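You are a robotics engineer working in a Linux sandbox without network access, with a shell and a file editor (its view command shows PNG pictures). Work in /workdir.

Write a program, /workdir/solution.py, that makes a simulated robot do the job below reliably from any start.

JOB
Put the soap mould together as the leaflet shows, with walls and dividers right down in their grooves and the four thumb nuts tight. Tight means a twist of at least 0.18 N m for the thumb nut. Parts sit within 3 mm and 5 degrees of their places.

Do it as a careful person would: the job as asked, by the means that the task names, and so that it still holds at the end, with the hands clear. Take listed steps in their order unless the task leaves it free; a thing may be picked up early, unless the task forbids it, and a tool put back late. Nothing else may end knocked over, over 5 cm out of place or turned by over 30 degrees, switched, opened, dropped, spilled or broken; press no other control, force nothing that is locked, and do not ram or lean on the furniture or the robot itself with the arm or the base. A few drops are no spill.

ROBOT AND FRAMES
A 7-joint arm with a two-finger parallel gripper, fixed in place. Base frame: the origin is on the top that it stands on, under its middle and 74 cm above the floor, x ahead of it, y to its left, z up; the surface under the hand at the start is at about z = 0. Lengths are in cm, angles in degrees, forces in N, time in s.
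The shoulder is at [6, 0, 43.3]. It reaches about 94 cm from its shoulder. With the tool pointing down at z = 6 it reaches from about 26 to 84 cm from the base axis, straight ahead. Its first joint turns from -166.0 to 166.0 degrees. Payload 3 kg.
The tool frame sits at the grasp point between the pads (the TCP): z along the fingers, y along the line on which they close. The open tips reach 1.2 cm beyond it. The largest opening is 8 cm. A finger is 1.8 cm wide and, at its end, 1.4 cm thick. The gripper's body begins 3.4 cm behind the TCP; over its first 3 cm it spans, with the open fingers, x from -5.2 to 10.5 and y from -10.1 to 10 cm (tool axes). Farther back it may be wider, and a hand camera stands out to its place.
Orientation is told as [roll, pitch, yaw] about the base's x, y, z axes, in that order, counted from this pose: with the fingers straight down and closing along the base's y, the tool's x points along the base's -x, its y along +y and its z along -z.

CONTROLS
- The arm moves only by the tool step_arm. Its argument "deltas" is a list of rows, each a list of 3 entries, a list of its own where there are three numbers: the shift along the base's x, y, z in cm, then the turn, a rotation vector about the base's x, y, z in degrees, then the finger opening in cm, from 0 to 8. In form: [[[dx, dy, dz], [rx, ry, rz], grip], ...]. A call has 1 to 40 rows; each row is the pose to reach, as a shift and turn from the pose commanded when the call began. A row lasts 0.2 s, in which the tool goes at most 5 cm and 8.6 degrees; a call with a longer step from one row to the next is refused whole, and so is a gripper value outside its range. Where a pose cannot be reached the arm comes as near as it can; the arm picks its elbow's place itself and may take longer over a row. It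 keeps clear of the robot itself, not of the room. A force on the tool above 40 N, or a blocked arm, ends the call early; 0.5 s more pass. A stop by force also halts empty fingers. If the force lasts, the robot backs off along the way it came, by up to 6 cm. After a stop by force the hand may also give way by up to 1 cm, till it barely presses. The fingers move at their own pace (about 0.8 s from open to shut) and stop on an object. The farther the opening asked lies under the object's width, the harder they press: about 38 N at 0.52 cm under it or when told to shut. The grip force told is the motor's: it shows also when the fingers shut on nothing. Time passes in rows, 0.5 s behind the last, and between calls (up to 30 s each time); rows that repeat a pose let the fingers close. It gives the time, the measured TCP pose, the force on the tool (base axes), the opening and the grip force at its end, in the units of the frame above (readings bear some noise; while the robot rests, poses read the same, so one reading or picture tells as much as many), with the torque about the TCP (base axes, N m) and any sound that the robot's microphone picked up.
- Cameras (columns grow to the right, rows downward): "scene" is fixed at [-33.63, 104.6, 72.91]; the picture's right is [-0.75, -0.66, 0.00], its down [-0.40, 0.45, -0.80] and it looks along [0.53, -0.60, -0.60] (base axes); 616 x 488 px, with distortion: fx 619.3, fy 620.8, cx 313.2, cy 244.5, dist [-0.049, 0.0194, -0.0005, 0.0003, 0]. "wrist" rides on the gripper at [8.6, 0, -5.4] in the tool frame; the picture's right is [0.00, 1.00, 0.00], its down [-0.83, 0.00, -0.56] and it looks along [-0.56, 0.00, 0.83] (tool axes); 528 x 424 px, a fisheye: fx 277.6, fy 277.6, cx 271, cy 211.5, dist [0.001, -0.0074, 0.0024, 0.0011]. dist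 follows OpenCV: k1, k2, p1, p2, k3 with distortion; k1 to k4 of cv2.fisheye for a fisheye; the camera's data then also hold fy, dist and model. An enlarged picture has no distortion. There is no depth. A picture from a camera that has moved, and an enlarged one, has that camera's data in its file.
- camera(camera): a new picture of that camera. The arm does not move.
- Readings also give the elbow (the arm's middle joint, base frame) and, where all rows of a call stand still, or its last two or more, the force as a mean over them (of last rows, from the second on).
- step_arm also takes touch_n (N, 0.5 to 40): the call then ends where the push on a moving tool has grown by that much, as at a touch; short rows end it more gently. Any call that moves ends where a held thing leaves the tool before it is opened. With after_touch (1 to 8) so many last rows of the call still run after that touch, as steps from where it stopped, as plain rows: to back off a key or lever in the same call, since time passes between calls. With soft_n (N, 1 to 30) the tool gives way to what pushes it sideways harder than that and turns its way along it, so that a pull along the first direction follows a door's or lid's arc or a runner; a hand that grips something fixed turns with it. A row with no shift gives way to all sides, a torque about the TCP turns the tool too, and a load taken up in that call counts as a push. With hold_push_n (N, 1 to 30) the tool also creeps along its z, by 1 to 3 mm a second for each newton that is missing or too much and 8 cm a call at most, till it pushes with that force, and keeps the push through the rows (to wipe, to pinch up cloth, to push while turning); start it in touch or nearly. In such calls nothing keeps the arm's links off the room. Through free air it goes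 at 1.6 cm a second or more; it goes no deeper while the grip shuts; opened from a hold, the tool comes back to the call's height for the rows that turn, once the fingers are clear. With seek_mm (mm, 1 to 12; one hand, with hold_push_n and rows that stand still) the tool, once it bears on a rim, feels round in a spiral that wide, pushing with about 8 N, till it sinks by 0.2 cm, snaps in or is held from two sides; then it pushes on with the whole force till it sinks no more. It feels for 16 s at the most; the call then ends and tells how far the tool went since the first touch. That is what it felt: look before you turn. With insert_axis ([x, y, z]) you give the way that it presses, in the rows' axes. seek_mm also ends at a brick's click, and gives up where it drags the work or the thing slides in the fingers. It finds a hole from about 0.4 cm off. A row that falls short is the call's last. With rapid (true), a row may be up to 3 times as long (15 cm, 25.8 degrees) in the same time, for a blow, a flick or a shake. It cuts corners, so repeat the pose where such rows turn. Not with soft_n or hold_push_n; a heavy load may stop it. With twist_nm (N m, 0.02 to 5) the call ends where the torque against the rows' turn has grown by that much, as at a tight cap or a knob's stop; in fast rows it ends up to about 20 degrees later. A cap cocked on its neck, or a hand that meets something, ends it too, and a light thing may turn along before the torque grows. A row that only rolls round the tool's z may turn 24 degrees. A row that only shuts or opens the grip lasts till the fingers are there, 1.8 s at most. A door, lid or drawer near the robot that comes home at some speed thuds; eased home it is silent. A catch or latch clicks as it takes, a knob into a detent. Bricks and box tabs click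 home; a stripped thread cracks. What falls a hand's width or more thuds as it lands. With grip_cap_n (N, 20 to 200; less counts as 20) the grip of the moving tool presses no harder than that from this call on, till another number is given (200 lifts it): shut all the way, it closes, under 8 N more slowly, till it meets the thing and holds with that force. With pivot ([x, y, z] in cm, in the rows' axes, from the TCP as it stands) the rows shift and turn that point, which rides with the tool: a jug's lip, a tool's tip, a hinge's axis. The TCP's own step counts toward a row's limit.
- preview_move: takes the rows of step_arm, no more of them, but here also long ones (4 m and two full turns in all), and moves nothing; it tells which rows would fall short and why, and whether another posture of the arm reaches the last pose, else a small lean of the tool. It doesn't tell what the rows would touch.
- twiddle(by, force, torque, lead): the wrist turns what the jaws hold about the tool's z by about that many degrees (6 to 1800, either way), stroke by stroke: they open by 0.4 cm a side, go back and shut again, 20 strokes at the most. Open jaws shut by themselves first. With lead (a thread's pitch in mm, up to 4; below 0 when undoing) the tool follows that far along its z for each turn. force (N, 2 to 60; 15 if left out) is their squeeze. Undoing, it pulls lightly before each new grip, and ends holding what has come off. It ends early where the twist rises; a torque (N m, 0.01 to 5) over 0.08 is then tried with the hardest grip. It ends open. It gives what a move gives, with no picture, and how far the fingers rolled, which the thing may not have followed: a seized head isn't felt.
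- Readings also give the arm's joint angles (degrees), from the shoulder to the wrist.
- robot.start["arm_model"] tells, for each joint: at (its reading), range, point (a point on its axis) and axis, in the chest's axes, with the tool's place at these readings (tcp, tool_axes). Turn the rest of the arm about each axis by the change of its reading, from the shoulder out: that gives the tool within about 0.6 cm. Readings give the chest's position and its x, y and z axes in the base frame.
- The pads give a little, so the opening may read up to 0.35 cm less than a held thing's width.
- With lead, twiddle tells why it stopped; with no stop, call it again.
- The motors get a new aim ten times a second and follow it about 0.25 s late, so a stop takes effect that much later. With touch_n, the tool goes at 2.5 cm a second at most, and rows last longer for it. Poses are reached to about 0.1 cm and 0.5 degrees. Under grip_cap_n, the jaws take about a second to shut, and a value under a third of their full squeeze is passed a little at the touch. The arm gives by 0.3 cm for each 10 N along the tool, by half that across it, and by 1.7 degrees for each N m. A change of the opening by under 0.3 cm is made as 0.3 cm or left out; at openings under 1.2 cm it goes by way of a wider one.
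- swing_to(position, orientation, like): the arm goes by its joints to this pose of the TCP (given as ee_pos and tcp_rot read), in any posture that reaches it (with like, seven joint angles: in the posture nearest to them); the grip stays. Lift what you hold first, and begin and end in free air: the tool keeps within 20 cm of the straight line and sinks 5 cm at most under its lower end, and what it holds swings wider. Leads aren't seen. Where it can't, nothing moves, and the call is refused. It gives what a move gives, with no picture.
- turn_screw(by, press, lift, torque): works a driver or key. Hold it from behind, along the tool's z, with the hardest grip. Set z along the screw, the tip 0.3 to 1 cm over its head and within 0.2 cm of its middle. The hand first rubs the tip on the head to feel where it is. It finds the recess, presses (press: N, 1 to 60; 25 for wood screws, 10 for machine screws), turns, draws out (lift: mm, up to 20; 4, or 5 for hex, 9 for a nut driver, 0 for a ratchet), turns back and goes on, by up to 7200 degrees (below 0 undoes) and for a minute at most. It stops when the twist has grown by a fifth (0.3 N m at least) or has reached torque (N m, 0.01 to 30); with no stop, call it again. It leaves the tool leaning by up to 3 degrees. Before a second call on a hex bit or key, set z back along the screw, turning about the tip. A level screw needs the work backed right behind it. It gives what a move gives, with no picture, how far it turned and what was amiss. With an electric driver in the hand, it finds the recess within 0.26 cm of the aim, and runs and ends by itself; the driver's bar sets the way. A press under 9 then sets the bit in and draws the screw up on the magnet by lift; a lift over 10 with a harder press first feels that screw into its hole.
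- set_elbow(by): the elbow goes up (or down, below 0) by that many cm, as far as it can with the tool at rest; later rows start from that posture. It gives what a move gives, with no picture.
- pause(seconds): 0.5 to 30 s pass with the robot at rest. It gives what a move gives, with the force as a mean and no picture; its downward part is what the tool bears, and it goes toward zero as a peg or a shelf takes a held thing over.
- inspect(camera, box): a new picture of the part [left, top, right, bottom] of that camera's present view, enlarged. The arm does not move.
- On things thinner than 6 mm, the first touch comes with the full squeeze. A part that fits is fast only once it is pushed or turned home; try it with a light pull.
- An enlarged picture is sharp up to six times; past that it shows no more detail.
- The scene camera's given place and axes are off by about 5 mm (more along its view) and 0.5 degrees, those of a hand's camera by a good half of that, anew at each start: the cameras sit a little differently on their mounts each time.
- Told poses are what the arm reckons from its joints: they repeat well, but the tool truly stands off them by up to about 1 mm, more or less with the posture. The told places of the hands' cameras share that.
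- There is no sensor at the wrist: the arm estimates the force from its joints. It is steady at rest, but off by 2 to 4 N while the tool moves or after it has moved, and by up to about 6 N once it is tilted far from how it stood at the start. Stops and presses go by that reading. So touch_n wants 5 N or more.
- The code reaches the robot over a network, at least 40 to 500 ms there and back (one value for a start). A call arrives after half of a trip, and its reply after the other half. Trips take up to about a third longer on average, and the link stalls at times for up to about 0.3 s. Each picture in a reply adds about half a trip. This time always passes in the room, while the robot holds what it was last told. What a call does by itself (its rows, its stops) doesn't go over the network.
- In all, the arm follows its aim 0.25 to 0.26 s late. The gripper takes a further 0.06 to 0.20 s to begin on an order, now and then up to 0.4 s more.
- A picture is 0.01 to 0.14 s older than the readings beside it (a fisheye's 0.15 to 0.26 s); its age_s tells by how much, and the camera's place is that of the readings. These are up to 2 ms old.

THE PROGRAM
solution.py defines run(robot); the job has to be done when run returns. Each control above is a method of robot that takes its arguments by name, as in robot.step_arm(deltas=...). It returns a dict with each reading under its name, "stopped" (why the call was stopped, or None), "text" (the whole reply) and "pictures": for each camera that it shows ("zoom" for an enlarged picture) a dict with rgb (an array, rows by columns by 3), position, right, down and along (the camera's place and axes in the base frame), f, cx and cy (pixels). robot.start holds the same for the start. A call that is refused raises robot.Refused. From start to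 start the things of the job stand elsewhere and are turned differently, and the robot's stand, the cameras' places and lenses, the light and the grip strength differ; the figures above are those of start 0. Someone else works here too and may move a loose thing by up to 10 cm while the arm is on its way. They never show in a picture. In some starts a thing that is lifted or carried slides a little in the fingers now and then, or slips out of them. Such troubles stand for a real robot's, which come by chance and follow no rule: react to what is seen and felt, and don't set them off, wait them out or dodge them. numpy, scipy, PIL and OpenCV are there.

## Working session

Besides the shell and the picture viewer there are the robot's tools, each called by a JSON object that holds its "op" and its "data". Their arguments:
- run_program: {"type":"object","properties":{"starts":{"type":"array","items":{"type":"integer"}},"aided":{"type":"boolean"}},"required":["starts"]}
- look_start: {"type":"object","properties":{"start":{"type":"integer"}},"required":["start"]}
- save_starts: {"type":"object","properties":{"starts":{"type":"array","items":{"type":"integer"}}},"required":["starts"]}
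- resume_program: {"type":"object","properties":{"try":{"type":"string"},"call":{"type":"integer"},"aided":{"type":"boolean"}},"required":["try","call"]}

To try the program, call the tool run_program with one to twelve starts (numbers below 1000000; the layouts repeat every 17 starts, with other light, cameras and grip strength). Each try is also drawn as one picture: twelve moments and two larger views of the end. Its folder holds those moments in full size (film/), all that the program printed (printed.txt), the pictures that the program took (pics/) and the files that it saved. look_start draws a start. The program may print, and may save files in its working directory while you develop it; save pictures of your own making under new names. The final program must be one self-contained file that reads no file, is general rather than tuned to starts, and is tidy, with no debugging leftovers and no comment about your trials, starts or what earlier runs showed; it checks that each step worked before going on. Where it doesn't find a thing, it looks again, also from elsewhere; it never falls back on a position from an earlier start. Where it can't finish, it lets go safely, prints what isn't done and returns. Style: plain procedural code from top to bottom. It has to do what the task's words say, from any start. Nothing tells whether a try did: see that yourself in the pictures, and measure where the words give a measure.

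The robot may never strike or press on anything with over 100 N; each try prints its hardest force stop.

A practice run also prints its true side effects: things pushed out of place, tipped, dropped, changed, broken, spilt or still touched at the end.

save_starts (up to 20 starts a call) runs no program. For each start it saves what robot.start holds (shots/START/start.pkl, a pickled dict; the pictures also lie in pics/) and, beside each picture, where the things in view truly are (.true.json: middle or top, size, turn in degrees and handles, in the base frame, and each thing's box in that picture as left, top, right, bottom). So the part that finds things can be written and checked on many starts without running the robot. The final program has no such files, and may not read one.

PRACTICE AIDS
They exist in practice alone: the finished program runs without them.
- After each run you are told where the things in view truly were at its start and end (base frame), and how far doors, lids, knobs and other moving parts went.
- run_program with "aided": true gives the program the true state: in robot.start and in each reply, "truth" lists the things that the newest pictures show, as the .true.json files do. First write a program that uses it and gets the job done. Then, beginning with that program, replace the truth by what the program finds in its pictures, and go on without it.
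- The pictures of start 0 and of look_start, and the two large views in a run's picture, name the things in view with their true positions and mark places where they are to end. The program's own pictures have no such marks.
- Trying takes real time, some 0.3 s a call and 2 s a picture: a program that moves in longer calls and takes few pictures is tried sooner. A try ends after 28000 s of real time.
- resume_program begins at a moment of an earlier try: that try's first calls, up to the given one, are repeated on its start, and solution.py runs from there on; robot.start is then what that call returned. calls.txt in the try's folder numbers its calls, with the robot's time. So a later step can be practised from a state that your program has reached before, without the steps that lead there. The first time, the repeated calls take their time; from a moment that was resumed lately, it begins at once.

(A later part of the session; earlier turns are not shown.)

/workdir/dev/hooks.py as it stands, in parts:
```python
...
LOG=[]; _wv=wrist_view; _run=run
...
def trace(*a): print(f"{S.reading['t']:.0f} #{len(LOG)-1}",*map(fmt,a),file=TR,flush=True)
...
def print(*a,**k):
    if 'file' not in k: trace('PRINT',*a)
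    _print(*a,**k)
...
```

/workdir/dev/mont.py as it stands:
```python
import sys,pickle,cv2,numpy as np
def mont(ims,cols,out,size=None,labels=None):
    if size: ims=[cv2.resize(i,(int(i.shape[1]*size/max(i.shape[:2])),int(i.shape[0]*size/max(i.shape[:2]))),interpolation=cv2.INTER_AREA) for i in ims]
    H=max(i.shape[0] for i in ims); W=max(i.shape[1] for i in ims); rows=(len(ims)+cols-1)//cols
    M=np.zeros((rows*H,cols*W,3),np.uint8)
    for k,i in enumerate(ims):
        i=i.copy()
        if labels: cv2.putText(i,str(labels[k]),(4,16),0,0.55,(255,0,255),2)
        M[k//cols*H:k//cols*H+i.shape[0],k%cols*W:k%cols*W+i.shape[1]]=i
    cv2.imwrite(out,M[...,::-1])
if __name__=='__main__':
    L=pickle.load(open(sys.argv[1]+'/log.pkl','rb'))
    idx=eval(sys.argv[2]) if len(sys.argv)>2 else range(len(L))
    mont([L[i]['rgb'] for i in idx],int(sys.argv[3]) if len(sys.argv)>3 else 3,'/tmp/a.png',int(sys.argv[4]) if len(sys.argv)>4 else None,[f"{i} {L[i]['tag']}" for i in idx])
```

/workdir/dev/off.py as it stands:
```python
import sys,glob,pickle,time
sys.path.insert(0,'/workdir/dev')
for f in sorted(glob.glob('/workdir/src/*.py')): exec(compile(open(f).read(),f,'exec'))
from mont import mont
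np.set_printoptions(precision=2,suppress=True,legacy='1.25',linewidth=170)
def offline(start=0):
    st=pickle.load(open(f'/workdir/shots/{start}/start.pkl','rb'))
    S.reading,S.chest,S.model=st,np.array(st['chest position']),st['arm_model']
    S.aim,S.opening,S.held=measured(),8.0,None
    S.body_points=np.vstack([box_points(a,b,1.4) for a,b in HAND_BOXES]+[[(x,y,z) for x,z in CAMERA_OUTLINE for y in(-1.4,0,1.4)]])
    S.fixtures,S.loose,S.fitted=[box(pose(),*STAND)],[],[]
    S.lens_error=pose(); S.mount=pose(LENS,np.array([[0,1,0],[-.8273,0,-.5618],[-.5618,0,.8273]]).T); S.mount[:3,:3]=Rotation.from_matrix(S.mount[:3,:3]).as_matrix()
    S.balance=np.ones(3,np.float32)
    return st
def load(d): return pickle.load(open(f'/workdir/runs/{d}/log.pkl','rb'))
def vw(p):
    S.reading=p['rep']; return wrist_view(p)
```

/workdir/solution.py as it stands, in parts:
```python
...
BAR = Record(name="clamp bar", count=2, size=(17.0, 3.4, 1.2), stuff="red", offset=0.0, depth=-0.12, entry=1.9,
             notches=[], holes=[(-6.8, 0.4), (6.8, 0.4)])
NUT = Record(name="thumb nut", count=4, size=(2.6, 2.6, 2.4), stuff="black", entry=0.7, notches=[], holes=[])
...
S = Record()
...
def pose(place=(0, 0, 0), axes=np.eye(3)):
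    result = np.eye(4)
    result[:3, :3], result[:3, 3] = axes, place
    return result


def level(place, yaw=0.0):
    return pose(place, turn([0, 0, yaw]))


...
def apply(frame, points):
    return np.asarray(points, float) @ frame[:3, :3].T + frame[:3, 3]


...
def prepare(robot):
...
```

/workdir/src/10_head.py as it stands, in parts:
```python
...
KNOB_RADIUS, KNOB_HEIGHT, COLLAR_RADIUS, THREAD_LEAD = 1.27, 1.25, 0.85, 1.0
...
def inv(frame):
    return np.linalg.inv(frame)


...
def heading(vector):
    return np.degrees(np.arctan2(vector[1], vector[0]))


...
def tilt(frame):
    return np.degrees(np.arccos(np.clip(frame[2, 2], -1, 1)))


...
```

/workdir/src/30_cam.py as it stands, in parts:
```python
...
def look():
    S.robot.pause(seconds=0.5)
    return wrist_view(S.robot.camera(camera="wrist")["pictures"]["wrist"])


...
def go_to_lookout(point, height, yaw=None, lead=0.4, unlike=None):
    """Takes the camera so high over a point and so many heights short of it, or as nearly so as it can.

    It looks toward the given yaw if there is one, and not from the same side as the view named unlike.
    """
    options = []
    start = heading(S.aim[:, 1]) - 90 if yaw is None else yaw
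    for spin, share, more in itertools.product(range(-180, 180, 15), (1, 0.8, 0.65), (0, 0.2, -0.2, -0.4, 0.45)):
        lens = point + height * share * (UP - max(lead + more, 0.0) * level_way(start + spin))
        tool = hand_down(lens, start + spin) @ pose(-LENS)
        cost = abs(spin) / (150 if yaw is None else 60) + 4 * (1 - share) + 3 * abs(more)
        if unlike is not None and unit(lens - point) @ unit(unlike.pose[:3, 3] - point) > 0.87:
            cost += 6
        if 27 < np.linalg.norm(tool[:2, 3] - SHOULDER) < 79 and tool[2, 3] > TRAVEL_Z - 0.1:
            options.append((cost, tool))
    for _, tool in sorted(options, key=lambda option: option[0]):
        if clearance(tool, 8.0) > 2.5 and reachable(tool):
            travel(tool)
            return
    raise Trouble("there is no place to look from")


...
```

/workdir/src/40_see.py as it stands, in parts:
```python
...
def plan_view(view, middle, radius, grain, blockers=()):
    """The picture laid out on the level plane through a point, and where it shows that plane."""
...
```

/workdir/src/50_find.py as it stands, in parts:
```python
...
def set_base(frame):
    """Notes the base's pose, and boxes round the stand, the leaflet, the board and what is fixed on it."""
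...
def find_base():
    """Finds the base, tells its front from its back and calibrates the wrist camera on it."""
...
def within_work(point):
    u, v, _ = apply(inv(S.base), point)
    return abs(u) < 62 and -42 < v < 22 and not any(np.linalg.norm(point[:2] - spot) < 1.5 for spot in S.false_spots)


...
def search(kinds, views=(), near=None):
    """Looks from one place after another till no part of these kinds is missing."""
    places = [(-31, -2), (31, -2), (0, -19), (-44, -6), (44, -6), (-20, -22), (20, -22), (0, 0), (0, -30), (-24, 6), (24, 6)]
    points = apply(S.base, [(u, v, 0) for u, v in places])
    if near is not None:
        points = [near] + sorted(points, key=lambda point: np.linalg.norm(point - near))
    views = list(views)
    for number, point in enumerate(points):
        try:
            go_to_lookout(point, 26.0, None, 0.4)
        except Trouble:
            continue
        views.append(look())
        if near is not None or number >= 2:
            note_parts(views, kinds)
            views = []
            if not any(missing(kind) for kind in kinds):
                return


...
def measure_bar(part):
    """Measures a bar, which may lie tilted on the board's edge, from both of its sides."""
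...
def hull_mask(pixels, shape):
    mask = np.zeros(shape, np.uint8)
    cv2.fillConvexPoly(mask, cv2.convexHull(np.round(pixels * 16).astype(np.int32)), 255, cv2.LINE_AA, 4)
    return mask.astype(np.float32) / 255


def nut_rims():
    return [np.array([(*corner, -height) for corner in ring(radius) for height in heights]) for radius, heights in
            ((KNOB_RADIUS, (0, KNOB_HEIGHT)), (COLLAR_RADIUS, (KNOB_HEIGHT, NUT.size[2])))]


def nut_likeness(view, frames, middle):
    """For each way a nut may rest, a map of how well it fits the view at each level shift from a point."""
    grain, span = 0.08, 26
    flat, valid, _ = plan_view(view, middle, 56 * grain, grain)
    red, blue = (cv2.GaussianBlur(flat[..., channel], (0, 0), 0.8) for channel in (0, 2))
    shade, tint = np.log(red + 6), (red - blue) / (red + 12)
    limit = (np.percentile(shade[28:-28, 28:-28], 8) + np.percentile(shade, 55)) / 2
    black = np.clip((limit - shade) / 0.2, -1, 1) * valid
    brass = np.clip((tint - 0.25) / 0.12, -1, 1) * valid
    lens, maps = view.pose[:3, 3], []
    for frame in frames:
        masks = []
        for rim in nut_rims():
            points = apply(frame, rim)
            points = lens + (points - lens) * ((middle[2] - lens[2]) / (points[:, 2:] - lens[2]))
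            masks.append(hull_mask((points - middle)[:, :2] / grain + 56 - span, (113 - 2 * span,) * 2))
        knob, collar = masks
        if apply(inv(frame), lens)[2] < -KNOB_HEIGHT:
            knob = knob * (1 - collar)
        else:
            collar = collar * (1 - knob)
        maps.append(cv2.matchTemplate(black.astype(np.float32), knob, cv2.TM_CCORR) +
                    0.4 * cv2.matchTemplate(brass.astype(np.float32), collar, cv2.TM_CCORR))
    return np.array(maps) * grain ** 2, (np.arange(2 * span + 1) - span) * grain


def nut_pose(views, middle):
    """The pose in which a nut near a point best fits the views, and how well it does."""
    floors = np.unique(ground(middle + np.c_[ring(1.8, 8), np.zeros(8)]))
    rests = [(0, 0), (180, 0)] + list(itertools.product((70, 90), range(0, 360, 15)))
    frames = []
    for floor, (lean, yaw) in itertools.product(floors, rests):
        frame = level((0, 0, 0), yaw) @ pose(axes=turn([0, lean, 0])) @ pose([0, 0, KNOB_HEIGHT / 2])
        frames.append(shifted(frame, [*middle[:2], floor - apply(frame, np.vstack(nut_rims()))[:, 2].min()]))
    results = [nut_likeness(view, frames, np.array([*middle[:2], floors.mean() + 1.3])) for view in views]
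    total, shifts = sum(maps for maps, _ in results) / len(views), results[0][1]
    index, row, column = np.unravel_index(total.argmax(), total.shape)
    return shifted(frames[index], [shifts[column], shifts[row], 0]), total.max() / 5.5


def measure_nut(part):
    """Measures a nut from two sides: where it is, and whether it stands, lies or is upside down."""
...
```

```bash
cd /workdir && python3 - <<'E'
import re
p='src/30_cam.py'; s=open(p).read()
s=s.replace("4 * (1 - share) + 3 * abs(more)","4 * (1 - share) + 7 * abs(more)")
open(p,'w').write(s)
p='src/50_find.py'; s=open(p).read()
s=s.replace("places = [(-31, -2), (31, -2), (0, -19), (-44, -6), (44, -6), (-20, -22), (20, -22), (0, 0), (0, -30), (-24, 6), (24, 6)]",
"places = [(35, -1), (10, -19), (-8, -19), (-35, -1), (-46, -6), (46, -6), (-22, -22), (22, -22), (0, 0), (0, -30),\n              (-24, 6), (24, 6)]")
s=s.replace("number >= 2","number >= 3").replace("abs(u) < 62 and -42 < v < 22","abs(u) < 57 and -38 < v < 22")
open(p,'w').write(s)
E
cat > dev/collect.py <<'E'

def _run(robot):
    prepare(robot)
    T=robot.start['truth']
    views=find_base()[1:]
    for u,v in [(35,-1),(10,-19),(-8,-19),(-35,-1)]:
        go_to_lookout(apply(S.base,[u,v,0]),26.0,None,0.4); look()
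    T={ (x['name'],tuple(x['centre'])):x for p in LOG for x in (p['truth'] or [])}
    seen=[]
    for x in T.values():
        c=np.array(x['centre'])
        if x['name'] not in('thumb nut','clamp bar') or any(np.linalg.norm(c-o)<1 for o in seen): continue
        seen.append(c); e=np.random.randn(2)*0.4
        try:
            if x['name']=='thumb nut': f,q,_=measure_nut(Record(kind=NUT,pose=pose([*(c[:2]+e),2.4])))
            else: f,q,_=measure_bar(Record(kind=BAR,pose=level([*(c[:2]+e),2.2],x['yaw']+90+np.random.randn())))
            LOG[-1]['target']=x
            trace(x['name'],x['centre'],x['yaw'],x['tilt'],'->',f@pose([0,0,-1.2 if 'nut' in x['name'] else -0.6]),q)
        except Trouble as t: trace(x['name'],x['centre'],t)
E
cat src/*.py dev/hooks.py dev/collect.py > solution.py
```

```text
(no output)
```

{"op": "run_program", "data": {"starts": [6,10,14,15,3,4,11,13], "aided": true}}

```text
start 6: the program ran to its end; ended at 116 s after 72 calls; force stops 0; side effects: none; picture: runs/017_start6/film.png
truly, at the start (base frame, cm): side wall middle [20.0, 33.5, 3.5], turned -90.0 degrees; end wall middle [14.0, 34.5, 3.5], turned -90.0 degrees; clamp bar middle [0.2, 40.2, 1.8], turned 28.0 degrees; side wall middle [58.0, 33.5, 3.5], turned 90.0 degrees; end wall middle [64.0, 34.5, 3.5], turned 90.0 degrees; clamp bar middle [82.0, 33.1, 1.5], turned -65.0 degrees; long divider middle [8.5, 34.5, 3.4], turned 90.0 degrees; short divider middle [69.5, 34.5, 3.4], turned 90.0 degrees; thumb nut middle [31.8, 10.4, 1.2], turned -114.0 degrees; thumb nut middle [34.8, 16.1, 2.4], turned -14.0 degrees; thumb nut middle [42.4, 15.2, 2.4], turned 111.0 degrees; thumb nut middle [46.9, 13.2, 1.3], turned 1.0 degrees; soap mould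 leaflet middle [39.0, 58.5, 13.3], turned 0.0 degrees; mould base middle [39.0, 34.5, 5.4], turned 0.0 degrees; mould work board middle [39.0, 31.5, 1.2], turned 0.0 degrees
truly, at the end (base frame, cm): side wall middle [20.0, 33.5, 3.5], turned -90.0 degrees; end wall middle [14.0, 34.5, 3.5], turned -90.0 degrees; clamp bar middle [0.2, 40.2, 1.8], turned 28.0 degrees; side wall middle [58.0, 33.5, 3.5], turned 90.0 degrees; end wall middle [64.0, 34.5, 3.5], turned 90.0 degrees; clamp bar middle [82.0, 33.1, 1.5], turned -65.0 degrees; long divider middle [8.5, 34.5, 3.4], turned 90.0 degrees; short divider middle [69.5, 34.5, 3.4], turned 90.0 degrees; thumb nut middle [31.8, 10.4, 1.2], turned -114.0 degrees; thumb nut middle [34.8, 16.1, 2.4], turned -14.0 degrees; thumb nut middle [42.4, 15.2, 2.4], turned 111.0 degrees; thumb nut middle [46.9, 13.2, 1.3], turned 1.0 degrees; mould work board middle [39.0, 31.5, 1.2], turned 0.0 degrees; mould base middle [39.0, 34.5, 5.4], turned 0.0 degrees; soap mould leaflet middle [39.0, 58.5, 13.3], turned 0.0 degrees
solution.py:1545: UserWarning: Gimbal lock detected. Setting third angle to zero since it is not possible to uniquely determine all angles.
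  trace(x['name'],x['centre'],x['yaw'],x['tilt'],'->',f@pose([0,0,-1.2 if 'nut' in x['name'] else -0.6]),q)

start 10: the program ran to its end; ended at 103 s after 76 calls; force stops 0; side effects: none; picture: runs/017_start10/film.png
truly, at the start (base frame, cm): side wall middle [33.5, 55.0, 3.5], turned -180.0 degrees; end wall middle [34.5, 61.0, 3.5], turned -180.0 degrees; clamp bar middle [34.0, 75.3, 1.8], turned -106.0 degrees; side wall middle [33.5, 17.0, 3.5], turned 0.0 degrees; end wall middle [34.5, 11.0, 3.5], turned 0.0 degrees; clamp bar middle [33.2, -6.5, 1.5], turned -16.0 degrees; long divider middle [34.5, 66.5, 3.4], turned 0.0 degrees; short divider middle [34.5, 5.5, 3.4], turned 0.0 degrees; thumb nut middle [11.0, 44.9, 1.2], turned 6.0 degrees; thumb nut middle [15.9, 37.1, 2.4], turned -89.0 degrees; thumb nut middle [10.6, 34.3, 1.2], turned -113.0 degrees; thumb nut middle [13.7, 28.4, 1.2], turned 89.0 degrees; mould base middle [34.5, 36.0, 5.4], turned -90.0 degrees; mould work board middle [31.5, 36.0, 1.2], turned -90.0 degrees; soap mould leaflet middle [58.5, 36.0, 13.3], turned -90.0 degrees
truly, at the end (base frame, cm): side wall middle [33.5, 55.0, 3.5], turned -180.0 degrees; end wall middle [34.5, 61.0, 3.5], turned -180.0 degrees; clamp bar middle [34.0, 75.3, 1.8], turned -106.0 degrees; side wall middle [33.5, 17.0, 3.5], turned 0.0 degrees; clamp bar middle [33.2, -6.5, 1.5], turned -16.0 degrees; long divider middle [34.5, 66.5, 3.4], turned 0.0 degrees; thumb nut middle [11.0, 44.9, 1.2], turned 6.0 degrees; thumb nut middle [15.9, 37.1, 2.4], turned -89.0 degrees; thumb nut middle [10.6, 34.3, 1.2], turned -113.0 degrees; thumb nut middle [13.7, 28.4, 1.2], turned 89.0 degrees; mould work board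 middle [31.5, 36.0, 1.2], turned -90.0 degrees; mould base middle [34.5, 36.0, 5.4], turned -90.0 degrees; soap mould leaflet middle [58.5, 36.0, 13.3], turned -90.0 degrees
solution.py:1545: UserWarning: Gimbal lock detected. Setting third angle to zero since it is not possible to uniquely determine all angles.
  trace(x['name'],x['centre'],x['yaw'],x['tilt'],'->',f@pose([0,0,-1.2 if 'nut' in x['name'] else -0.6]),q)

start 14: the program ran to its end; ended at 125 s after 73 calls; force stops 0; side effects: none; picture: runs/017_start14/film.png
truly, at the start (base frame, cm): side wall middle [33.5, 55.0, 3.5], turned -180.0 degrees; end wall middle [34.5, 61.0, 3.5], turned -180.0 degrees; clamp bar middle [34.3, 75.8, 1.8], turned -46.0 degrees; side wall middle [33.5, 17.0, 3.5], turned 0.0 degrees; end wall middle [34.5, 11.0, 3.5], turned 0.0 degrees; clamp bar middle [34.3, -3.8, 1.8], turned 44.0 degrees; long divider middle [34.5, 66.5, 3.4], turned 0.0 degrees; short divider middle [34.5, 5.5, 3.4], turned 0.0 degrees; thumb nut middle [9.4, 52.6, 1.2], turned -61.0 degrees; thumb nut middle [14.0, 39.3, 1.2], turned 145.0 degrees; thumb nut middle [13.9, 29.9, 1.2], turned -170.0 degrees; thumb nut middle [17.1, 23.2, 2.4], turned -59.0 degrees; soap mould leaflet middle [58.5, 36.0, 13.3], turned -90.0 degrees; mould base middle [34.5, 36.0, 5.4], turned -90.0 degrees; mould work board middle [31.5, 36.0, 1.2], turned -90.0 degrees
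truly, at the end (base frame, cm): side wall middle [33.5, 55.0, 3.5], turned -180.0 degrees; end wall middle [34.5, 61.0, 3.5], turned -180.0 degrees; clamp bar middle [34.3, 75.8, 1.8], turned -46.0 degrees; side wall middle [33.5, 17.0, 3.5], turned 0.0 degrees; end wall middle [34.5, 11.0, 3.5], turned 0.0 degrees; long divider middle [34.5, 66.5, 3.4], turned 0.0 degrees; thumb nut middle [9.4, 52.6, 1.2], turned -61.0 degrees; thumb nut middle [14.0, 39.3, 1.2], turned 145.0 degrees; thumb nut middle [13.9, 29.9, 1.2], turned -170.0 degrees; thumb nut middle [17.1, 23.2, 2.4], turned -59.0 degrees; mould work board middle [31.5, 36.0, 1.2], turned -90.0 degrees; mould base middle [34.5, 36.0, 5.4], turned -90.0 degrees; soap mould leaflet middle [58.5, 36.0, 13.3], turned -90.0 degrees

start 15: the program ran to its end; ended at 100 s after 72 calls; force stops 0; side effects: none; picture: runs/017_start15/film.png
truly, at the start (base frame, cm): side wall middle [33.5, 60.0, 3.5], turned -180.0 degrees; end wall middle [34.5, 66.0, 3.5], turned -180.0 degrees; clamp bar middle [28.9, 78.8, 1.8], turned -119.0 degrees; side wall middle [33.5, 22.0, 3.5], turned 0.0 degrees; end wall middle [34.5, 16.0, 3.5], turned 0.0 degrees; clamp bar middle [32.7, -4.4, 1.2], turned -53.0 degrees; long divider middle [34.5, 71.5, 3.4], turned 0.0 degrees; short divider middle [34.5, 10.5, 3.4], turned 0.0 degrees; thumb nut middle [9.5, 51.3, 1.2], turned 61.0 degrees; thumb nut middle [13.6, 45.1, 1.2], turned 117.0 degrees; thumb nut middle [17.5, 37.0, 2.4], turned -98.0 degrees; thumb nut middle [19.0, 30.5, 2.4], turned -90.0 degrees; mould base middle [34.5, 41.0, 5.4], turned -90.0 degrees; mould work board middle [31.5, 41.0, 1.2], turned -90.0 degrees
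truly, at the end (base frame, cm): side wall middle [33.5, 60.0, 3.5], turned -180.0 degrees; end wall middle [34.5, 66.0, 3.5], turned -180.0 degrees; clamp bar middle [28.9, 78.8, 1.8], turned -119.0 degrees; side wall middle [33.5, 22.0, 3.5], turned 0.0 degrees; end wall middle [34.5, 16.0, 3.5], turned 0.0 degrees; clamp bar middle [32.7, -4.4, 1.2], turned -53.0 degrees; long divider middle [34.5, 71.5, 3.4], turned 0.0 degrees; short divider middle [34.5, 10.5, 3.4], turned 0.0 degrees; thumb nut middle [9.5, 51.3, 1.2], turned 61.0 degrees; thumb nut middle [13.6, 45.1, 1.2], turned 117.0 degrees; thumb nut middle [17.5, 37.0, 2.4], turned -98.0 degrees; thumb nut middle [19.0, 30.5, 2.4], turned -90.0 degrees; mould work board middle [31.5, 41.0, 1.2], turned -90.0 degrees; mould base middle [34.5, 41.0, 5.4], turned -90.0 degrees; soap mould leaflet middle [58.9, 41.1, 13.3], turned -89.0 degrees
solution.py:1545: UserWarning: Gimbal lock detected. Setting third angle to zero since it is not possible to uniquely determine all angles.
  trace(x['name'],x['centre'],x['yaw'],x['tilt'],'->',f@pose([0,0,-1.2 if 'nut' in x['name'] else -0.6]),q)

start 3: the program ran to its end; ended at 110 s after 73 calls; force stops 0; side effects: none; picture: runs/017_start3/film.png
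truly, at the start (base frame, cm): side wall middle [33.5, 55.0, 3.5], turned -180.0 degrees; end wall middle [34.5, 61.0, 3.5], turned -180.0 degrees; clamp bar middle [31.7, 76.5, 1.7], turned -71.0 degrees; side wall middle [33.5, 17.0, 3.5], turned 0.0 degrees; end wall middle [34.5, 11.0, 3.5], turned 0.0 degrees; clamp bar middle [39.8, -1.4, 1.8], turned -91.0 degrees; long divider middle [34.5, 66.5, 3.4], turned 0.0 degrees; short divider middle [34.5, 5.5, 3.4], turned 0.0 degrees; thumb nut middle [19.0, 43.7, 2.4], turned -21.0 degrees; thumb nut middle [19.0, 39.5, 2.4], turned -90.0 degrees; thumb nut middle [18.1, 34.0, 2.4], turned 160.0 degrees; thumb nut middle [11.4, 32.2, 1.2], turned -139.0 degrees; mould base middle [34.5, 36.0, 5.4], turned -90.0 degrees; mould work board middle [31.5, 36.0, 1.2], turned -90.0 degrees; soap mould leaflet middle [58.5, 36.0, 13.3], turned -90.0 degrees
truly, at the end (base frame, cm): side wall middle [33.5, 55.0, 3.5], turned -180.0 degrees; end wall middle [34.5, 61.0, 3.5], turned -180.0 degrees; clamp bar middle [31.7, 76.5, 1.7], turned -71.0 degrees; side wall middle [33.5, 17.0, 3.5], turned 0.0 degrees; end wall middle [34.5, 11.0, 3.5], turned 0.0 degrees; clamp bar middle [39.8, -1.4, 1.8], turned -91.0 degrees; long divider middle [34.5, 66.5, 3.4], turned 0.0 degrees; short divider middle [34.5, 5.5, 3.4], turned 0.0 degrees; thumb nut middle [19.0, 43.7, 2.4], turned -21.0 degrees; thumb nut middle [19.0, 39.5, 2.4], turned -90.0 degrees; thumb nut middle [18.1, 34.0, 2.4], turned 160.0 degrees; thumb nut middle [11.4, 32.2, 1.2], turned -139.0 degrees; mould work board middle [31.5, 36.0, 1.2], turned -90.0 degrees; mould base middle [34.5, 36.0, 5.4], turned -90.0 degrees; soap mould leaflet middle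 [58.5, 36.0, 13.3], turned -90.0 degrees

start 4: the program ran to its end; ended at 105 s after 73 calls; force stops 0; side effects: none; picture: runs/017_start4/film.png
truly, at the start (base frame, cm): side wall middle [33.5, 55.0, 3.5], turned -180.0 degrees; end wall middle [34.5, 61.0, 3.5], turned -180.0 degrees; clamp bar middle [32.9, 75.4, 1.8], turned -115.0 degrees; side wall middle [33.5, 17.0, 3.5], turned 0.0 degrees; end wall middle [34.5, 11.0, 3.5], turned 0.0 degrees; clamp bar middle [34.4, -5.2, 1.3], turned -90.0 degrees; long divider middle [34.5, 66.5, 3.4], turned 0.0 degrees; short divider middle [34.5, 5.5, 3.4], turned 0.0 degrees; thumb nut middle [12.7, 48.1, 1.2], turned 57.0 degrees; thumb nut middle [21.8, 42.0, 2.4], turned -63.0 degrees; thumb nut middle [12.0, 34.0, 1.2], turned -110.0 degrees; thumb nut middle [19.0, 25.5, 2.4], turned -90.0 degrees; soap mould leaflet middle [58.7, 36.8, 13.3], turned -90.0 degrees; mould base middle [34.5, 36.0, 5.4], turned -90.0 degrees; mould work board middle [31.5, 36.0, 1.2], turned -90.0 degrees
truly, at the end (base frame, cm): side wall middle [33.5, 55.0, 3.5], turned -180.0 degrees; end wall middle [34.5, 61.0, 3.5], turned -180.0 degrees; clamp bar middle [32.9, 75.4, 1.8], turned -115.0 degrees; side wall middle [33.5, 17.0, 3.5], turned 0.0 degrees; end wall middle [34.5, 11.0, 3.5], turned 0.0 degrees; clamp bar middle [34.4, -5.2, 1.3], turned -90.0 degrees; long divider middle [34.5, 66.5, 3.4], turned 0.0 degrees; short divider middle [34.5, 5.5, 3.4], turned 0.0 degrees; thumb nut middle [12.7, 48.1, 1.2], turned 57.0 degrees; thumb nut middle [21.8, 42.0, 2.4], turned -63.0 degrees; thumb nut middle [12.0, 34.0, 1.2], turned -110.0 degrees; thumb nut middle [19.0,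 25.5, 2.4], turned -90.0 degrees; mould work board middle [31.5, 36.0, 1.2], turned -90.0 degrees; mould base middle [34.5, 36.0, 5.4], turned -90.0 degrees; soap mould leaflet middle [58.7, 36.8, 13.3], turned -90.0 degrees

start 11: the program ran to its end; ended at 114 s after 72 calls; force stops 0; side effects: none; picture: runs/017_start11/film.png
truly, at the start (base frame, cm): side wall middle [33.5, 55.0, 3.5], turned -180.0 degrees; end wall middle [34.5, 61.0, 3.5], turned -180.0 degrees; clamp bar middle [28.0, 76.2, 1.8], turned -134.0 degrees; side wall middle [33.5, 17.0, 3.5], turned 0.0 degrees; end wall middle [34.5, 11.0, 3.5], turned 0.0 degrees; clamp bar middle [37.3, -9.3, 1.3], turned -35.0 degrees; long divider middle [34.5, 66.5, 3.4], turned 0.0 degrees; short divider middle [34.5, 5.5, 3.4], turned 0.0 degrees; thumb nut middle [16.1, 53.2, 2.4], turned 93.0 degrees; thumb nut middle [17.2, 40.1, 2.4], turned -33.0 degrees; thumb nut middle [12.1, 27.9, 1.2], turned 139.0 degrees; thumb nut middle [19.0, 25.5, 2.4], turned -90.0 degrees
truly, at the end (base frame, cm): side wall middle [33.5, 55.0, 3.5], turned -180.0 degrees; end wall middle [34.5, 61.0, 3.5], turned -180.0 degrees; clamp bar middle [28.0, 76.2, 1.8], turned -134.0 degrees; side wall middle [33.5, 17.0, 3.5], turned 0.0 degrees; end wall middle [34.5, 11.0, 3.5], turned 0.0 degrees; clamp bar middle [37.3, -9.3, 1.3], turned -35.0 degrees; long divider middle [34.5, 66.5, 3.4], turned 0.0 degrees; short divider middle [34.5, 5.5, 3.4], turned 0.0 degrees; thumb nut middle [16.1, 53.2, 2.4], turned 93.0 degrees; thumb nut middle [17.2, 40.1, 2.4], turned -33.0 degrees; thumb nut middle [12.1, 27.9, 1.2], turned 139.0 degrees; thumb nut middle [19.0, 25.5, 2.4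], turned -90.0 degrees; mould work board middle [31.5, 36.0, 1.2], turned -90.0 degrees; mould base middle [34.5, 36.0, 5.4], turned -90.0 degrees; soap mould leaflet middle [59.0, 33.8, 13.3], turned -91.0 degrees

start 13: the program ran to its end; ended at 127 s after 72 calls; force stops 0; side effects: none; picture: runs/017_start13/film.png
truly, at the start (base frame, cm): side wall middle [33.5, 55.0, 3.5], turned -180.0 degrees; end wall middle [34.5, 61.0, 3.5], turned -180.0 degrees; clamp bar middle [37.0, 76.8, 1.6], turned 109.0 degrees; side wall middle [33.5, 17.0, 3.5], turned 0.0 degrees; end wall middle [34.5, 11.0, 3.5], turned 0.0 degrees; clamp bar middle [35.2, -6.4, 1.5], turned 10.0 degrees; long divider middle [34.5, 66.5, 3.4], turned 0.0 degrees; short divider middle [34.5, 5.5, 3.4], turned 0.0 degrees; thumb nut middle [17.9, 44.0, 2.4], turned -117.0 degrees; thumb nut middle [19.0, 39.5, 2.4], turned -90.0 degrees; thumb nut middle [13.8, 33.9, 1.2], turned -38.0 degrees; thumb nut middle [15.7, 26.8, 2.4], turned -150.0 degrees; mould base middle [34.5, 36.0, 5.4], turned -90.0 degrees; mould work board middle [31.5, 36.0, 1.2], turned -90.0 degrees; soap mould leaflet middle [58.5, 36.0, 13.3], turned -90.0 degrees
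truly, at the end (base frame, cm): side wall middle [33.5, 55.0, 3.5], turned -180.0 degrees; end wall middle [34.5, 61.0, 3.5], turned -180.0 degrees; clamp bar middle [37.0, 76.8, 1.6], turned 109.0 degrees; side wall middle [33.5, 17.0, 3.5], turned 0.0 degrees; end wall middle [34.5, 11.0, 3.5], turned 0.0 degrees; long divider middle [34.5, 66.5, 3.4], turned 0.0 degrees; thumb nut middle [17.9, 44.0, 2.4], turned -117.0 degrees; thumb nut middle [19.0, 39.5, 2.4], turned -90.0 degrees; thumb nut middle [13.8, 33.9, 1.2], turned -38.0 degrees; thumb nut middle [15.7, 26.8, 2.4], turned -150.0 degrees; mould work board middle [31.5, 36.0, 1.2], turned -90.0 degrees; mould base middle [34.5, 36.0, 5.4], turned -90.0 degrees
```

```bash
cd /workdir && for s in 6 10 14 15 3 4 11 13; do echo == $s; grep -v "real time" runs/017_start$s/trace.txt | cut -d' ' -f2- | sed 's/thumb nut/N/; s/clamp bar/B/; s/  */ /g' ; done
```

```text
== 6
#10 B [0.2, 40.2, 1.8] 28.00 0 -> [ 0.19 40.21 1.8 ][ -0. 0. 117.5] 0.75
#12 B [82.0, 33.1, 1.5] -65.00 6 -> [82.04 33.06 1.86][11. 3.2 24.5] 0.77
#16 N [31.8, 10.4, 1.2] -114.00 0 -> [31.73 10.38 1.21][-0.1 0.1 -0. ] 1.14
#20 N [34.8, 16.1, 2.4] -14.00 0 -> [34.79 16.16 2.4 ][ 0.1 -0.6 -0. ] 1.11
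#24 N [42.4, 15.2, 2.4] 111.00 0 -> [41.46 16.54 2.47][60. 90. 0.] 0.81
#28 N [46.9, 13.2, 1.3] 1.00 90 -> [46.84 13.24 1.27][90. 90. 0.] 0.66
== 10
#11 B [34.0, 75.3, 1.8] -106.00 0 -> [33.92 75.39 1.8 ][ -0. 0. -16.3] 0.71
#13 B [33.2, -6.5, 1.5] -16.00 6 -> [33.22 -6.43 1.5 ][ 2.3 -6.5 73.8] 0.75
#17 N [11.0, 44.9, 1.2] 6.00 0 -> [10.88 45.03 1.2 ][ 0.3 -0. -0. ] 1.06
#21 N [15.9, 37.1, 2.4] -89.00 0 -> [15.71 37.08 2.4 ][-0. 0.1 -0. ] 0.84
#25 N [10.6, 34.3, 1.2] -113.00 0 -> [10.47 34.41 1.2 ][ 0.3 -0.2 -0. ] 1.06
#29 N [13.7, 28.4, 1.2] 89.00 70 -> [13.72 28.6 1.27][-180. 90. 0.] 0.89
== 14
#10 B [34.3, 75.8, 1.8] -46.00 0 -> [34.36 75.77 1.8 ][ 0. 0. 44.] 0.84
#12 B [34.3, -3.8, 1.8] 44.00 0 -> [34.32 -3.84 1.8 ][ -0. 0. 133.7] 0.85
#16 N [9.4, 52.6, 1.2] -61.00 180 -> [ 9.53 52.63 1.2 ][180. 0. 180.] 0.58
#20 N [14.0, 39.3, 1.2] 145.00 3 -> [14.11 39.29 1.22][0.1 0.1 0. ] 0.88
#24 N [13.9, 29.9, 1.2] -170.00 3 -> [13.94 29.92 1.21][-0.1 -0.5 0. ] 1.11
#28 N [17.1, 23.2, 2.4] -59.00 0 -> [17.17 23.29 2.42][-0.2 0.2 -0. ] 1.23
== 15
#10 B [28.9, 78.8, 1.8] -119.00 0 -> [28.78 78.81 1.8 ][ -0. -0. -28.3] 0.66
#12 B [32.7, -4.4, 1.2] -53.00 6 -> [32.64 -4.42 1.22][ 5.5 -3.8 37.7] 0.65
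#16 N [9.5, 51.3, 1.2] 61.00 0 -> [ 9.34 51.37 1.21][-0. -0.1 0. ] 0.77
#20 N [13.6, 45.1, 1.2] 117.00 71 -> [13.88 45.18 1.27][165. 90. 0.] 0.82
#24 N [17.5, 37.0, 2.4] -98.00 0 -> [17.81 37.57 2.41][ 0. 70. -120.] 0.64
#28 N [19.0, 30.5, 2.4] -90.00 0 -> [19. 30.56 2.41][-0. -0.2 0. ] 1.13
== 3
#10 B [31.7, 76.5, 1.7] -71.00 16 -> [31.64 76.55 1.74][-14.6 5. 17.8] 0.86
#12 B [39.8, -1.4, 1.8] -91.00 0 -> [39.79 -1.29 1.8 ][ 0. -0. -1.2] 0.64
#16 N [19.0, 43.7, 2.4] -21.00 0 -> [18.96 43.77 2.41][ 0.3 -0.1 -0. ] 1.20
#20 N [19.0, 39.5, 2.4] -90.00 0 -> [18.95 39.63 2.4 ][-0.2 -0.4 0. ] 1.19
#24 N [18.1, 34.0, 2.4] 160.00 0 -> [18.03 34.13 2.4 ][0.2 0.1 0. ] 1.08
#28 N [11.4, 32.2, 1.2] -139.00 0 -> [11.37 32.33 1.21][0.3 0.2 0. ] 1.11
== 4
#10 B [32.9, 75.4, 1.8] -115.00 0 -> [32.93 75.41 1.8 ][ -0. -0. -24.9] 0.75
#12 B [34.4, -5.2, 1.3] -90.00 26 -> [34.41 -5.18 1.32][26.9 0.3 -0.1] 0.81
#16 N [12.7, 48.1, 1.2] 57.00 0 -> [12.82 48.12 1.21][ 0.1 -0. -0. ] 1.11
#20 N [21.8, 42.0, 2.4] -63.00 0 -> [21.79 42.1 2.41][-0.6 -0. 0. ] 1.20
#24 N [12.0, 34.0, 1.2] -110.00 0 -> [11.96 34.01 1.22][ 0. -0.1 -0. ] 0.60
#28 N [19.0, 25.5, 2.4] -90.00 0 -> [18.96 25.56 2.41][0.1 0.1 0. ] 1.13
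== 11
#10 B [28.0, 76.2, 1.8] -134.00 10 -> [28.03 76.15 1.81][-11.2 -6.4 -43.6] 0.85
#12 B [37.3, -9.3, 1.3] -35.00 5 -> [37.34 -9.26 1.31][ 0.5 -4.5 53.9] 0.83
#16 N [16.1, 53.2, 2.4] 93.00 0 -> [16.18 53.23 2.4 ][ 0.2 -0.6 -0. ] 1.25
#20 N [17.2, 40.1, 2.4] -33.00 0 -> [17.26 40.06 2.42][ 0.3 -0.3 -0. ] 1.16
#24 N [12.1, 27.9, 1.2] 139.00 0 -> [12.17 27.94 1.22][ 0.1 -0.2 -0. ] 0.81
#28 N [19.0, 25.5, 2.4] -90.00 0 -> [18.94 25.48 2.41][-0.2 0.8 -0. ] 0.83
== 13
#10 B [37.0, 76.8, 1.6] 109.00 14 -> [37.13 77.02 1.3 ][ 11.7 -3.6 -162.8] 0.64
#12 B [35.2, -6.4, 1.5] 10.00 6 -> [35.32 -6.31 1.51][ -0.3 -5.7 100. ] 0.73
#16 N [17.9, 44.0, 2.4] -117.00 0 -> [17.89 44.04 2.4 ][-0. -0. 0.] 1.18
#20 N [19.0, 39.5, 2.4] -90.00 0 -> [18.94 39.57 2.4 ][-0.1 0.6 -0. ] 0.96
#24 N [13.8, 33.9, 1.2] -38.00 2 -> [13.83 34.02 1.2 ][ 0.1 -0.4 -0. ] 1.09
#28 N [15.7, 26.8, 2.4] -150.00 0 -> [15.71 26.85 2.4 ][ 0.1 -0.2 -0. ] 1.18
```

```bash
cd /workdir && cat > /tmp/m.py <<'E'
exec(open('dev/off.py').read())
ims=[];lab=[]
for s,idx in [(6,(22,24,26,28)),(15,(22,24,18,20)),(10,(27,29)),(14,(14,16)),(4,(22,24)),(11,(26,28))]:
    L=load(f'017_start{s}')
    for i in idx:
        im=L[i]['rgb']; ims.append((255*(im/255.)**0.6).astype(np.uint8)); lab.append(f'{s}#{i}')
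mont(ims,4,'/tmp/a.png',330,lab)
print(im.shape)
E
python3 /tmp/m.py
```

```text
(528, 528, 3)
```

View /tmp/a.png

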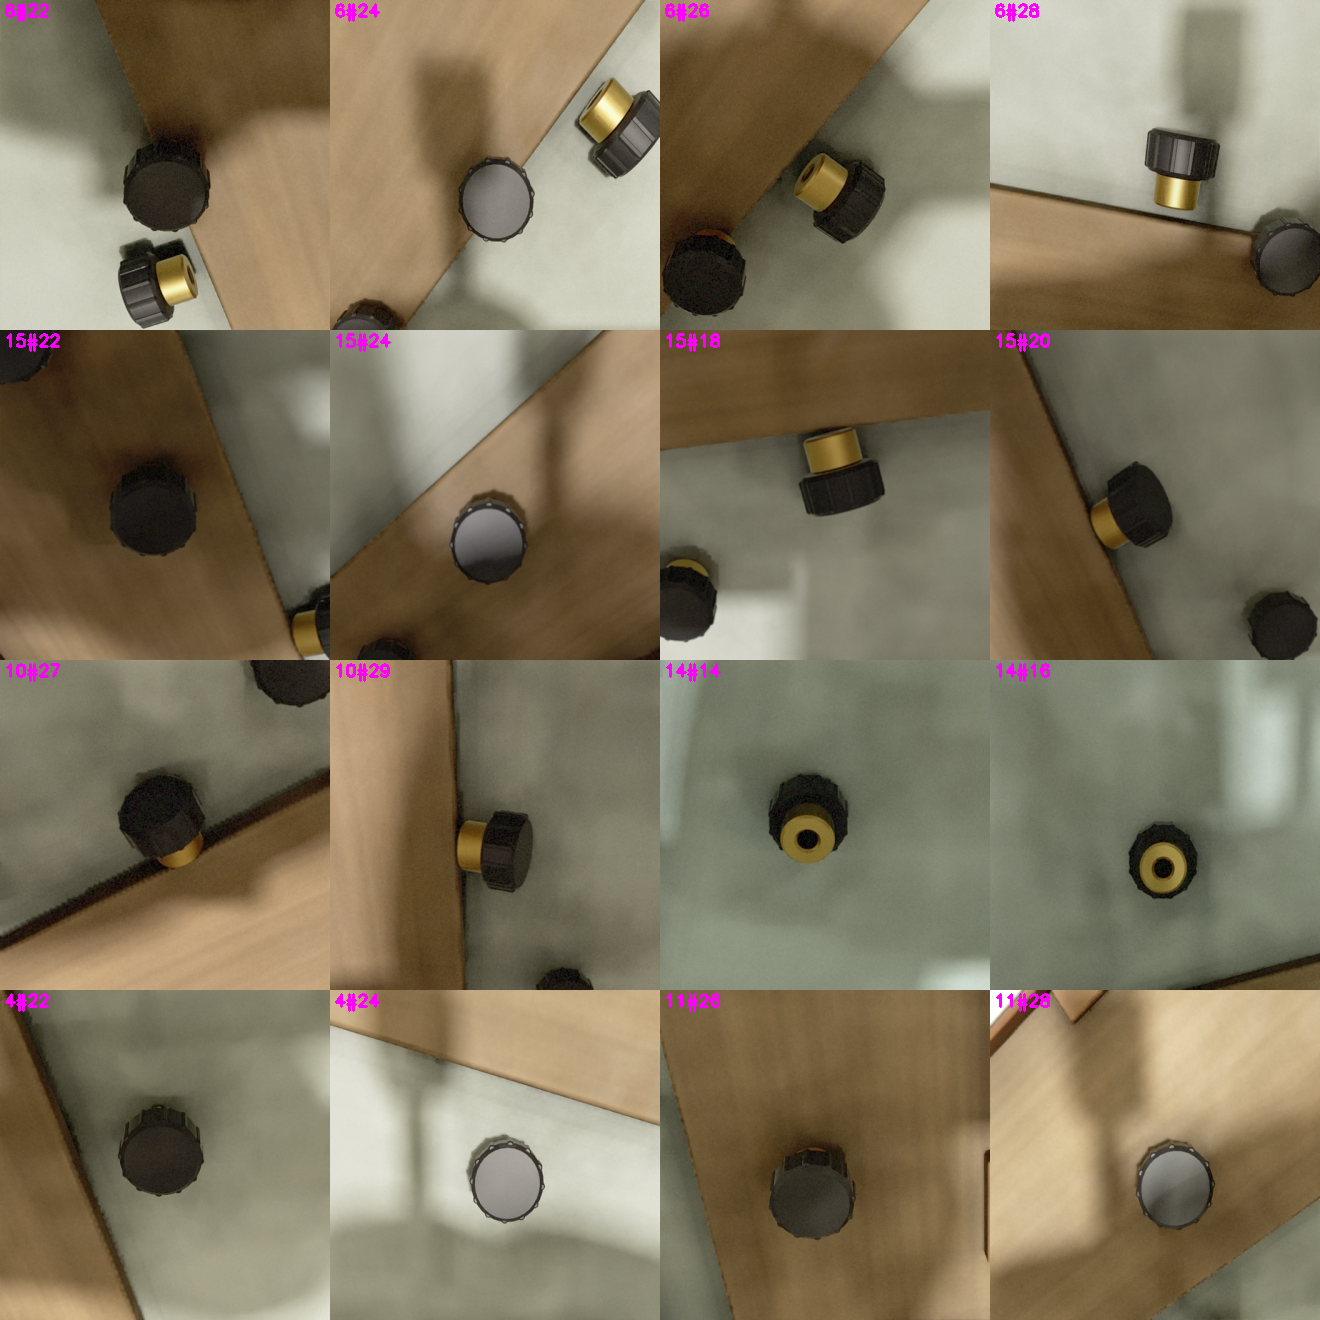

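```bash
cd /workdir && python3 - <<'E'
p='src/50_find.py'; s=open(p).read()
a=s.index("def nut_likeness"); b=s.index("def nut_pose")
new='''def edge_field(image, full):
    """Two layers that hold each edge's strength, up to a limit, and twice its direction."""
    down, across = (ndimage.gaussian_filter(image, (0.9, 0.9, 0), order) for order in ((1, 0, 0), (0, 1, 0)))
    field = np.dstack([(across ** 2 - down ** 2).sum(2), 2 * (across * down).sum(2)])
    return (field / (np.linalg.norm(field, axis=2, keepdims=True) + full ** 2)).astype(np.float32)


def nut_likeness(view, frames, middle):
    """For each way a nut may rest, a map of how well it fits the view at each level shift from a point."""
    grain, size, span = 0.06, 76, 34
    flat, valid, _ = plan_view(view, middle, size * grain, grain)
    red, green, blue = np.moveaxis(cv2.GaussianBlur(flat, (0, 0), 1.0), 2, 0)
    shade = np.log(red + 6)
    limit = (np.percentile(shade[38:-38, 38:-38], 8) + np.percentile(shade, 55)) / 2
    black = np.maximum((limit - shade) / 0.2, (blue - green) / (green + 20) / 0.04)
    brass = ((red - blue) / (red + 12) - 0.3) / 0.12
    stuffs = (np.clip(np.dstack([black, brass]), -1, 1) * valid[..., None]).astype(np.float32)
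    layers = np.dstack([stuffs, edge_field(np.log(flat + 8), 0.12) * valid[..., None]])
    lens, maps = view.pose[:3, 3], []
    for frame in frames:
        masks = []
        for rim in nut_rims():
            points = apply(frame, rim)
            points = lens + (points - lens) * ((middle[2] - lens[2]) / (points[:, 2:] - lens[2]))
            masks.append(hull_mask((points - middle)[:, :2] / grain + size - span, (2 * (size - span) + 1,) * 2))
        knob, collar = masks
        if apply(inv(frame), lens)[2] < -KNOB_HEIGHT:
            knob = knob * (1 - collar)
        else:
            collar = collar * (1 - knob)
        outline = edge_field(np.dstack([knob, collar]), 0.2)
        template = np.dstack([knob, 0.4 * collar, 3 * outline])
        maps.append(cv2.matchTemplate(layers, template, cv2.TM_CCORR) - 0.8 * abs(outline).sum())
    return np.array(maps) * grain ** 2, (np.arange(2 * span + 1) - span) * grain


'''
s=s[:a]+new+s[b:]
open(p,'w').write(s)
E
cat > dev/n1.py <<'E'
exec(open('dev/off.py').read())
offline(0); S.racks=[]
rng=np.random.default_rng(0); err=[]
for s in (6,10,14,15,3,4,11,13):
    L=load(f'017_start{s}'); out=[]
    for i,p in enumerate(L):
        if 'target' in p and 'nut' in p['target']['name']:
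            x=p['target']; S.lens_error=p['state']['lens']; set_base(p['state']['base'])
            views=[]
            for q in (L[i-2],p):
                c=vw(q); c.rgb=cv2.resize(c.rgb,None,fx=.5,fy=.5,interpolation=cv2.INTER_AREA); c.focal,c.centre=c.focal/2,c.centre/2-.25; views.append(c)
            t=time.time()
            f,q=nut_pose(views,np.array([*(np.array(x['centre'][:2])+rng.normal(size=2)*.5),2.0]))
            e=apply(f,[0,0,-1.2])-x['centre']
            out.append(f"t{x['tilt']}/{tilt(f):.0f}"+(f"@{heading(f[:,2]):.0f}" if 10<tilt(f)<170 else '')+f" e{e} q{q:.2f}")
    print(s,' | '.join(out).replace('  ',' '))
print(time.time()-t)
E
python3 dev/n1.py
```

```text
6 t0/0 e[-0.06 -0.01 0. ] q1.44 | t0/0 e[-0.04 -0.01 -0. ] q1.31 | t0/0 e[-0.03 0.  -0. ] q0.91 | t90/90@-90 e[-0.07 0.03 -0.03] q0.93
10 t0/0 e[-0.11 0.09 0. ] q1.30 | t0/0 e[-0.07 0.08 -0. ] q0.96 | t0/0 e[-0.02 0.07 0. ] q1.29 | t70/70@165 e[-0.16 0.15 0.01] q1.08
14 t180/180 e[0.15 0.02 0. ] q0.98 | t3/0 e[ 0.03 -0.02 0. ] q1.05 | t3/0 e[0.06 0.02 0. ] q1.27 | t0/0 e[ 0.15 0.06 -0. ] q1.45
15 t0/0 e[-0.15 0.11 0. ] q1.10 | t71/70@-165 e[-0.03 0.04 0.01] q0.96 | t0/0 e[-0.11 -0.07 -0. ] q0.95 | t0/0 e[-0.02 0.08 -0. ] q1.34
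3 t0/0 e[-0.08 0.03 -0. ] q1.36 | t0/0 e[-0.13 0.12 -0. ] q1.34 | t0/0 e[-0.03 0.12 -0. ] q1.21 | t0/0 e[-0.03 0.09 0. ] q1.37
4 t0/0 e[ 0.09 -0.02 0. ] q1.38 | t0/0 e[-0.05 0.09 -0. ] q1.42 | t0/0 e[0.01 0.02 0. ] q0.91 | t0/0 e[-0.05 0.02 -0. ] q1.27
11 t0/0 e[ 0.06 -0.  -0. ] q1.31 | t0/0 e[ 0.06 -0.  -0. ] q1.36 | t0/0 e[0.06 0.03 0. ] q1.12 | t0/0 e[ 0.02 0.02 -0. ] q0.96
13 t0/0 e[-0.03 0.05 -0. ] q1.32 | t0/0 e[ 0.01 0.15 -0. ] q1.09 | t2/0 e[0.08 0.08 0. ] q1.28 | t0/0 e[-0.03 0.11 -0. ] q1.36
1.0640819072723389
```

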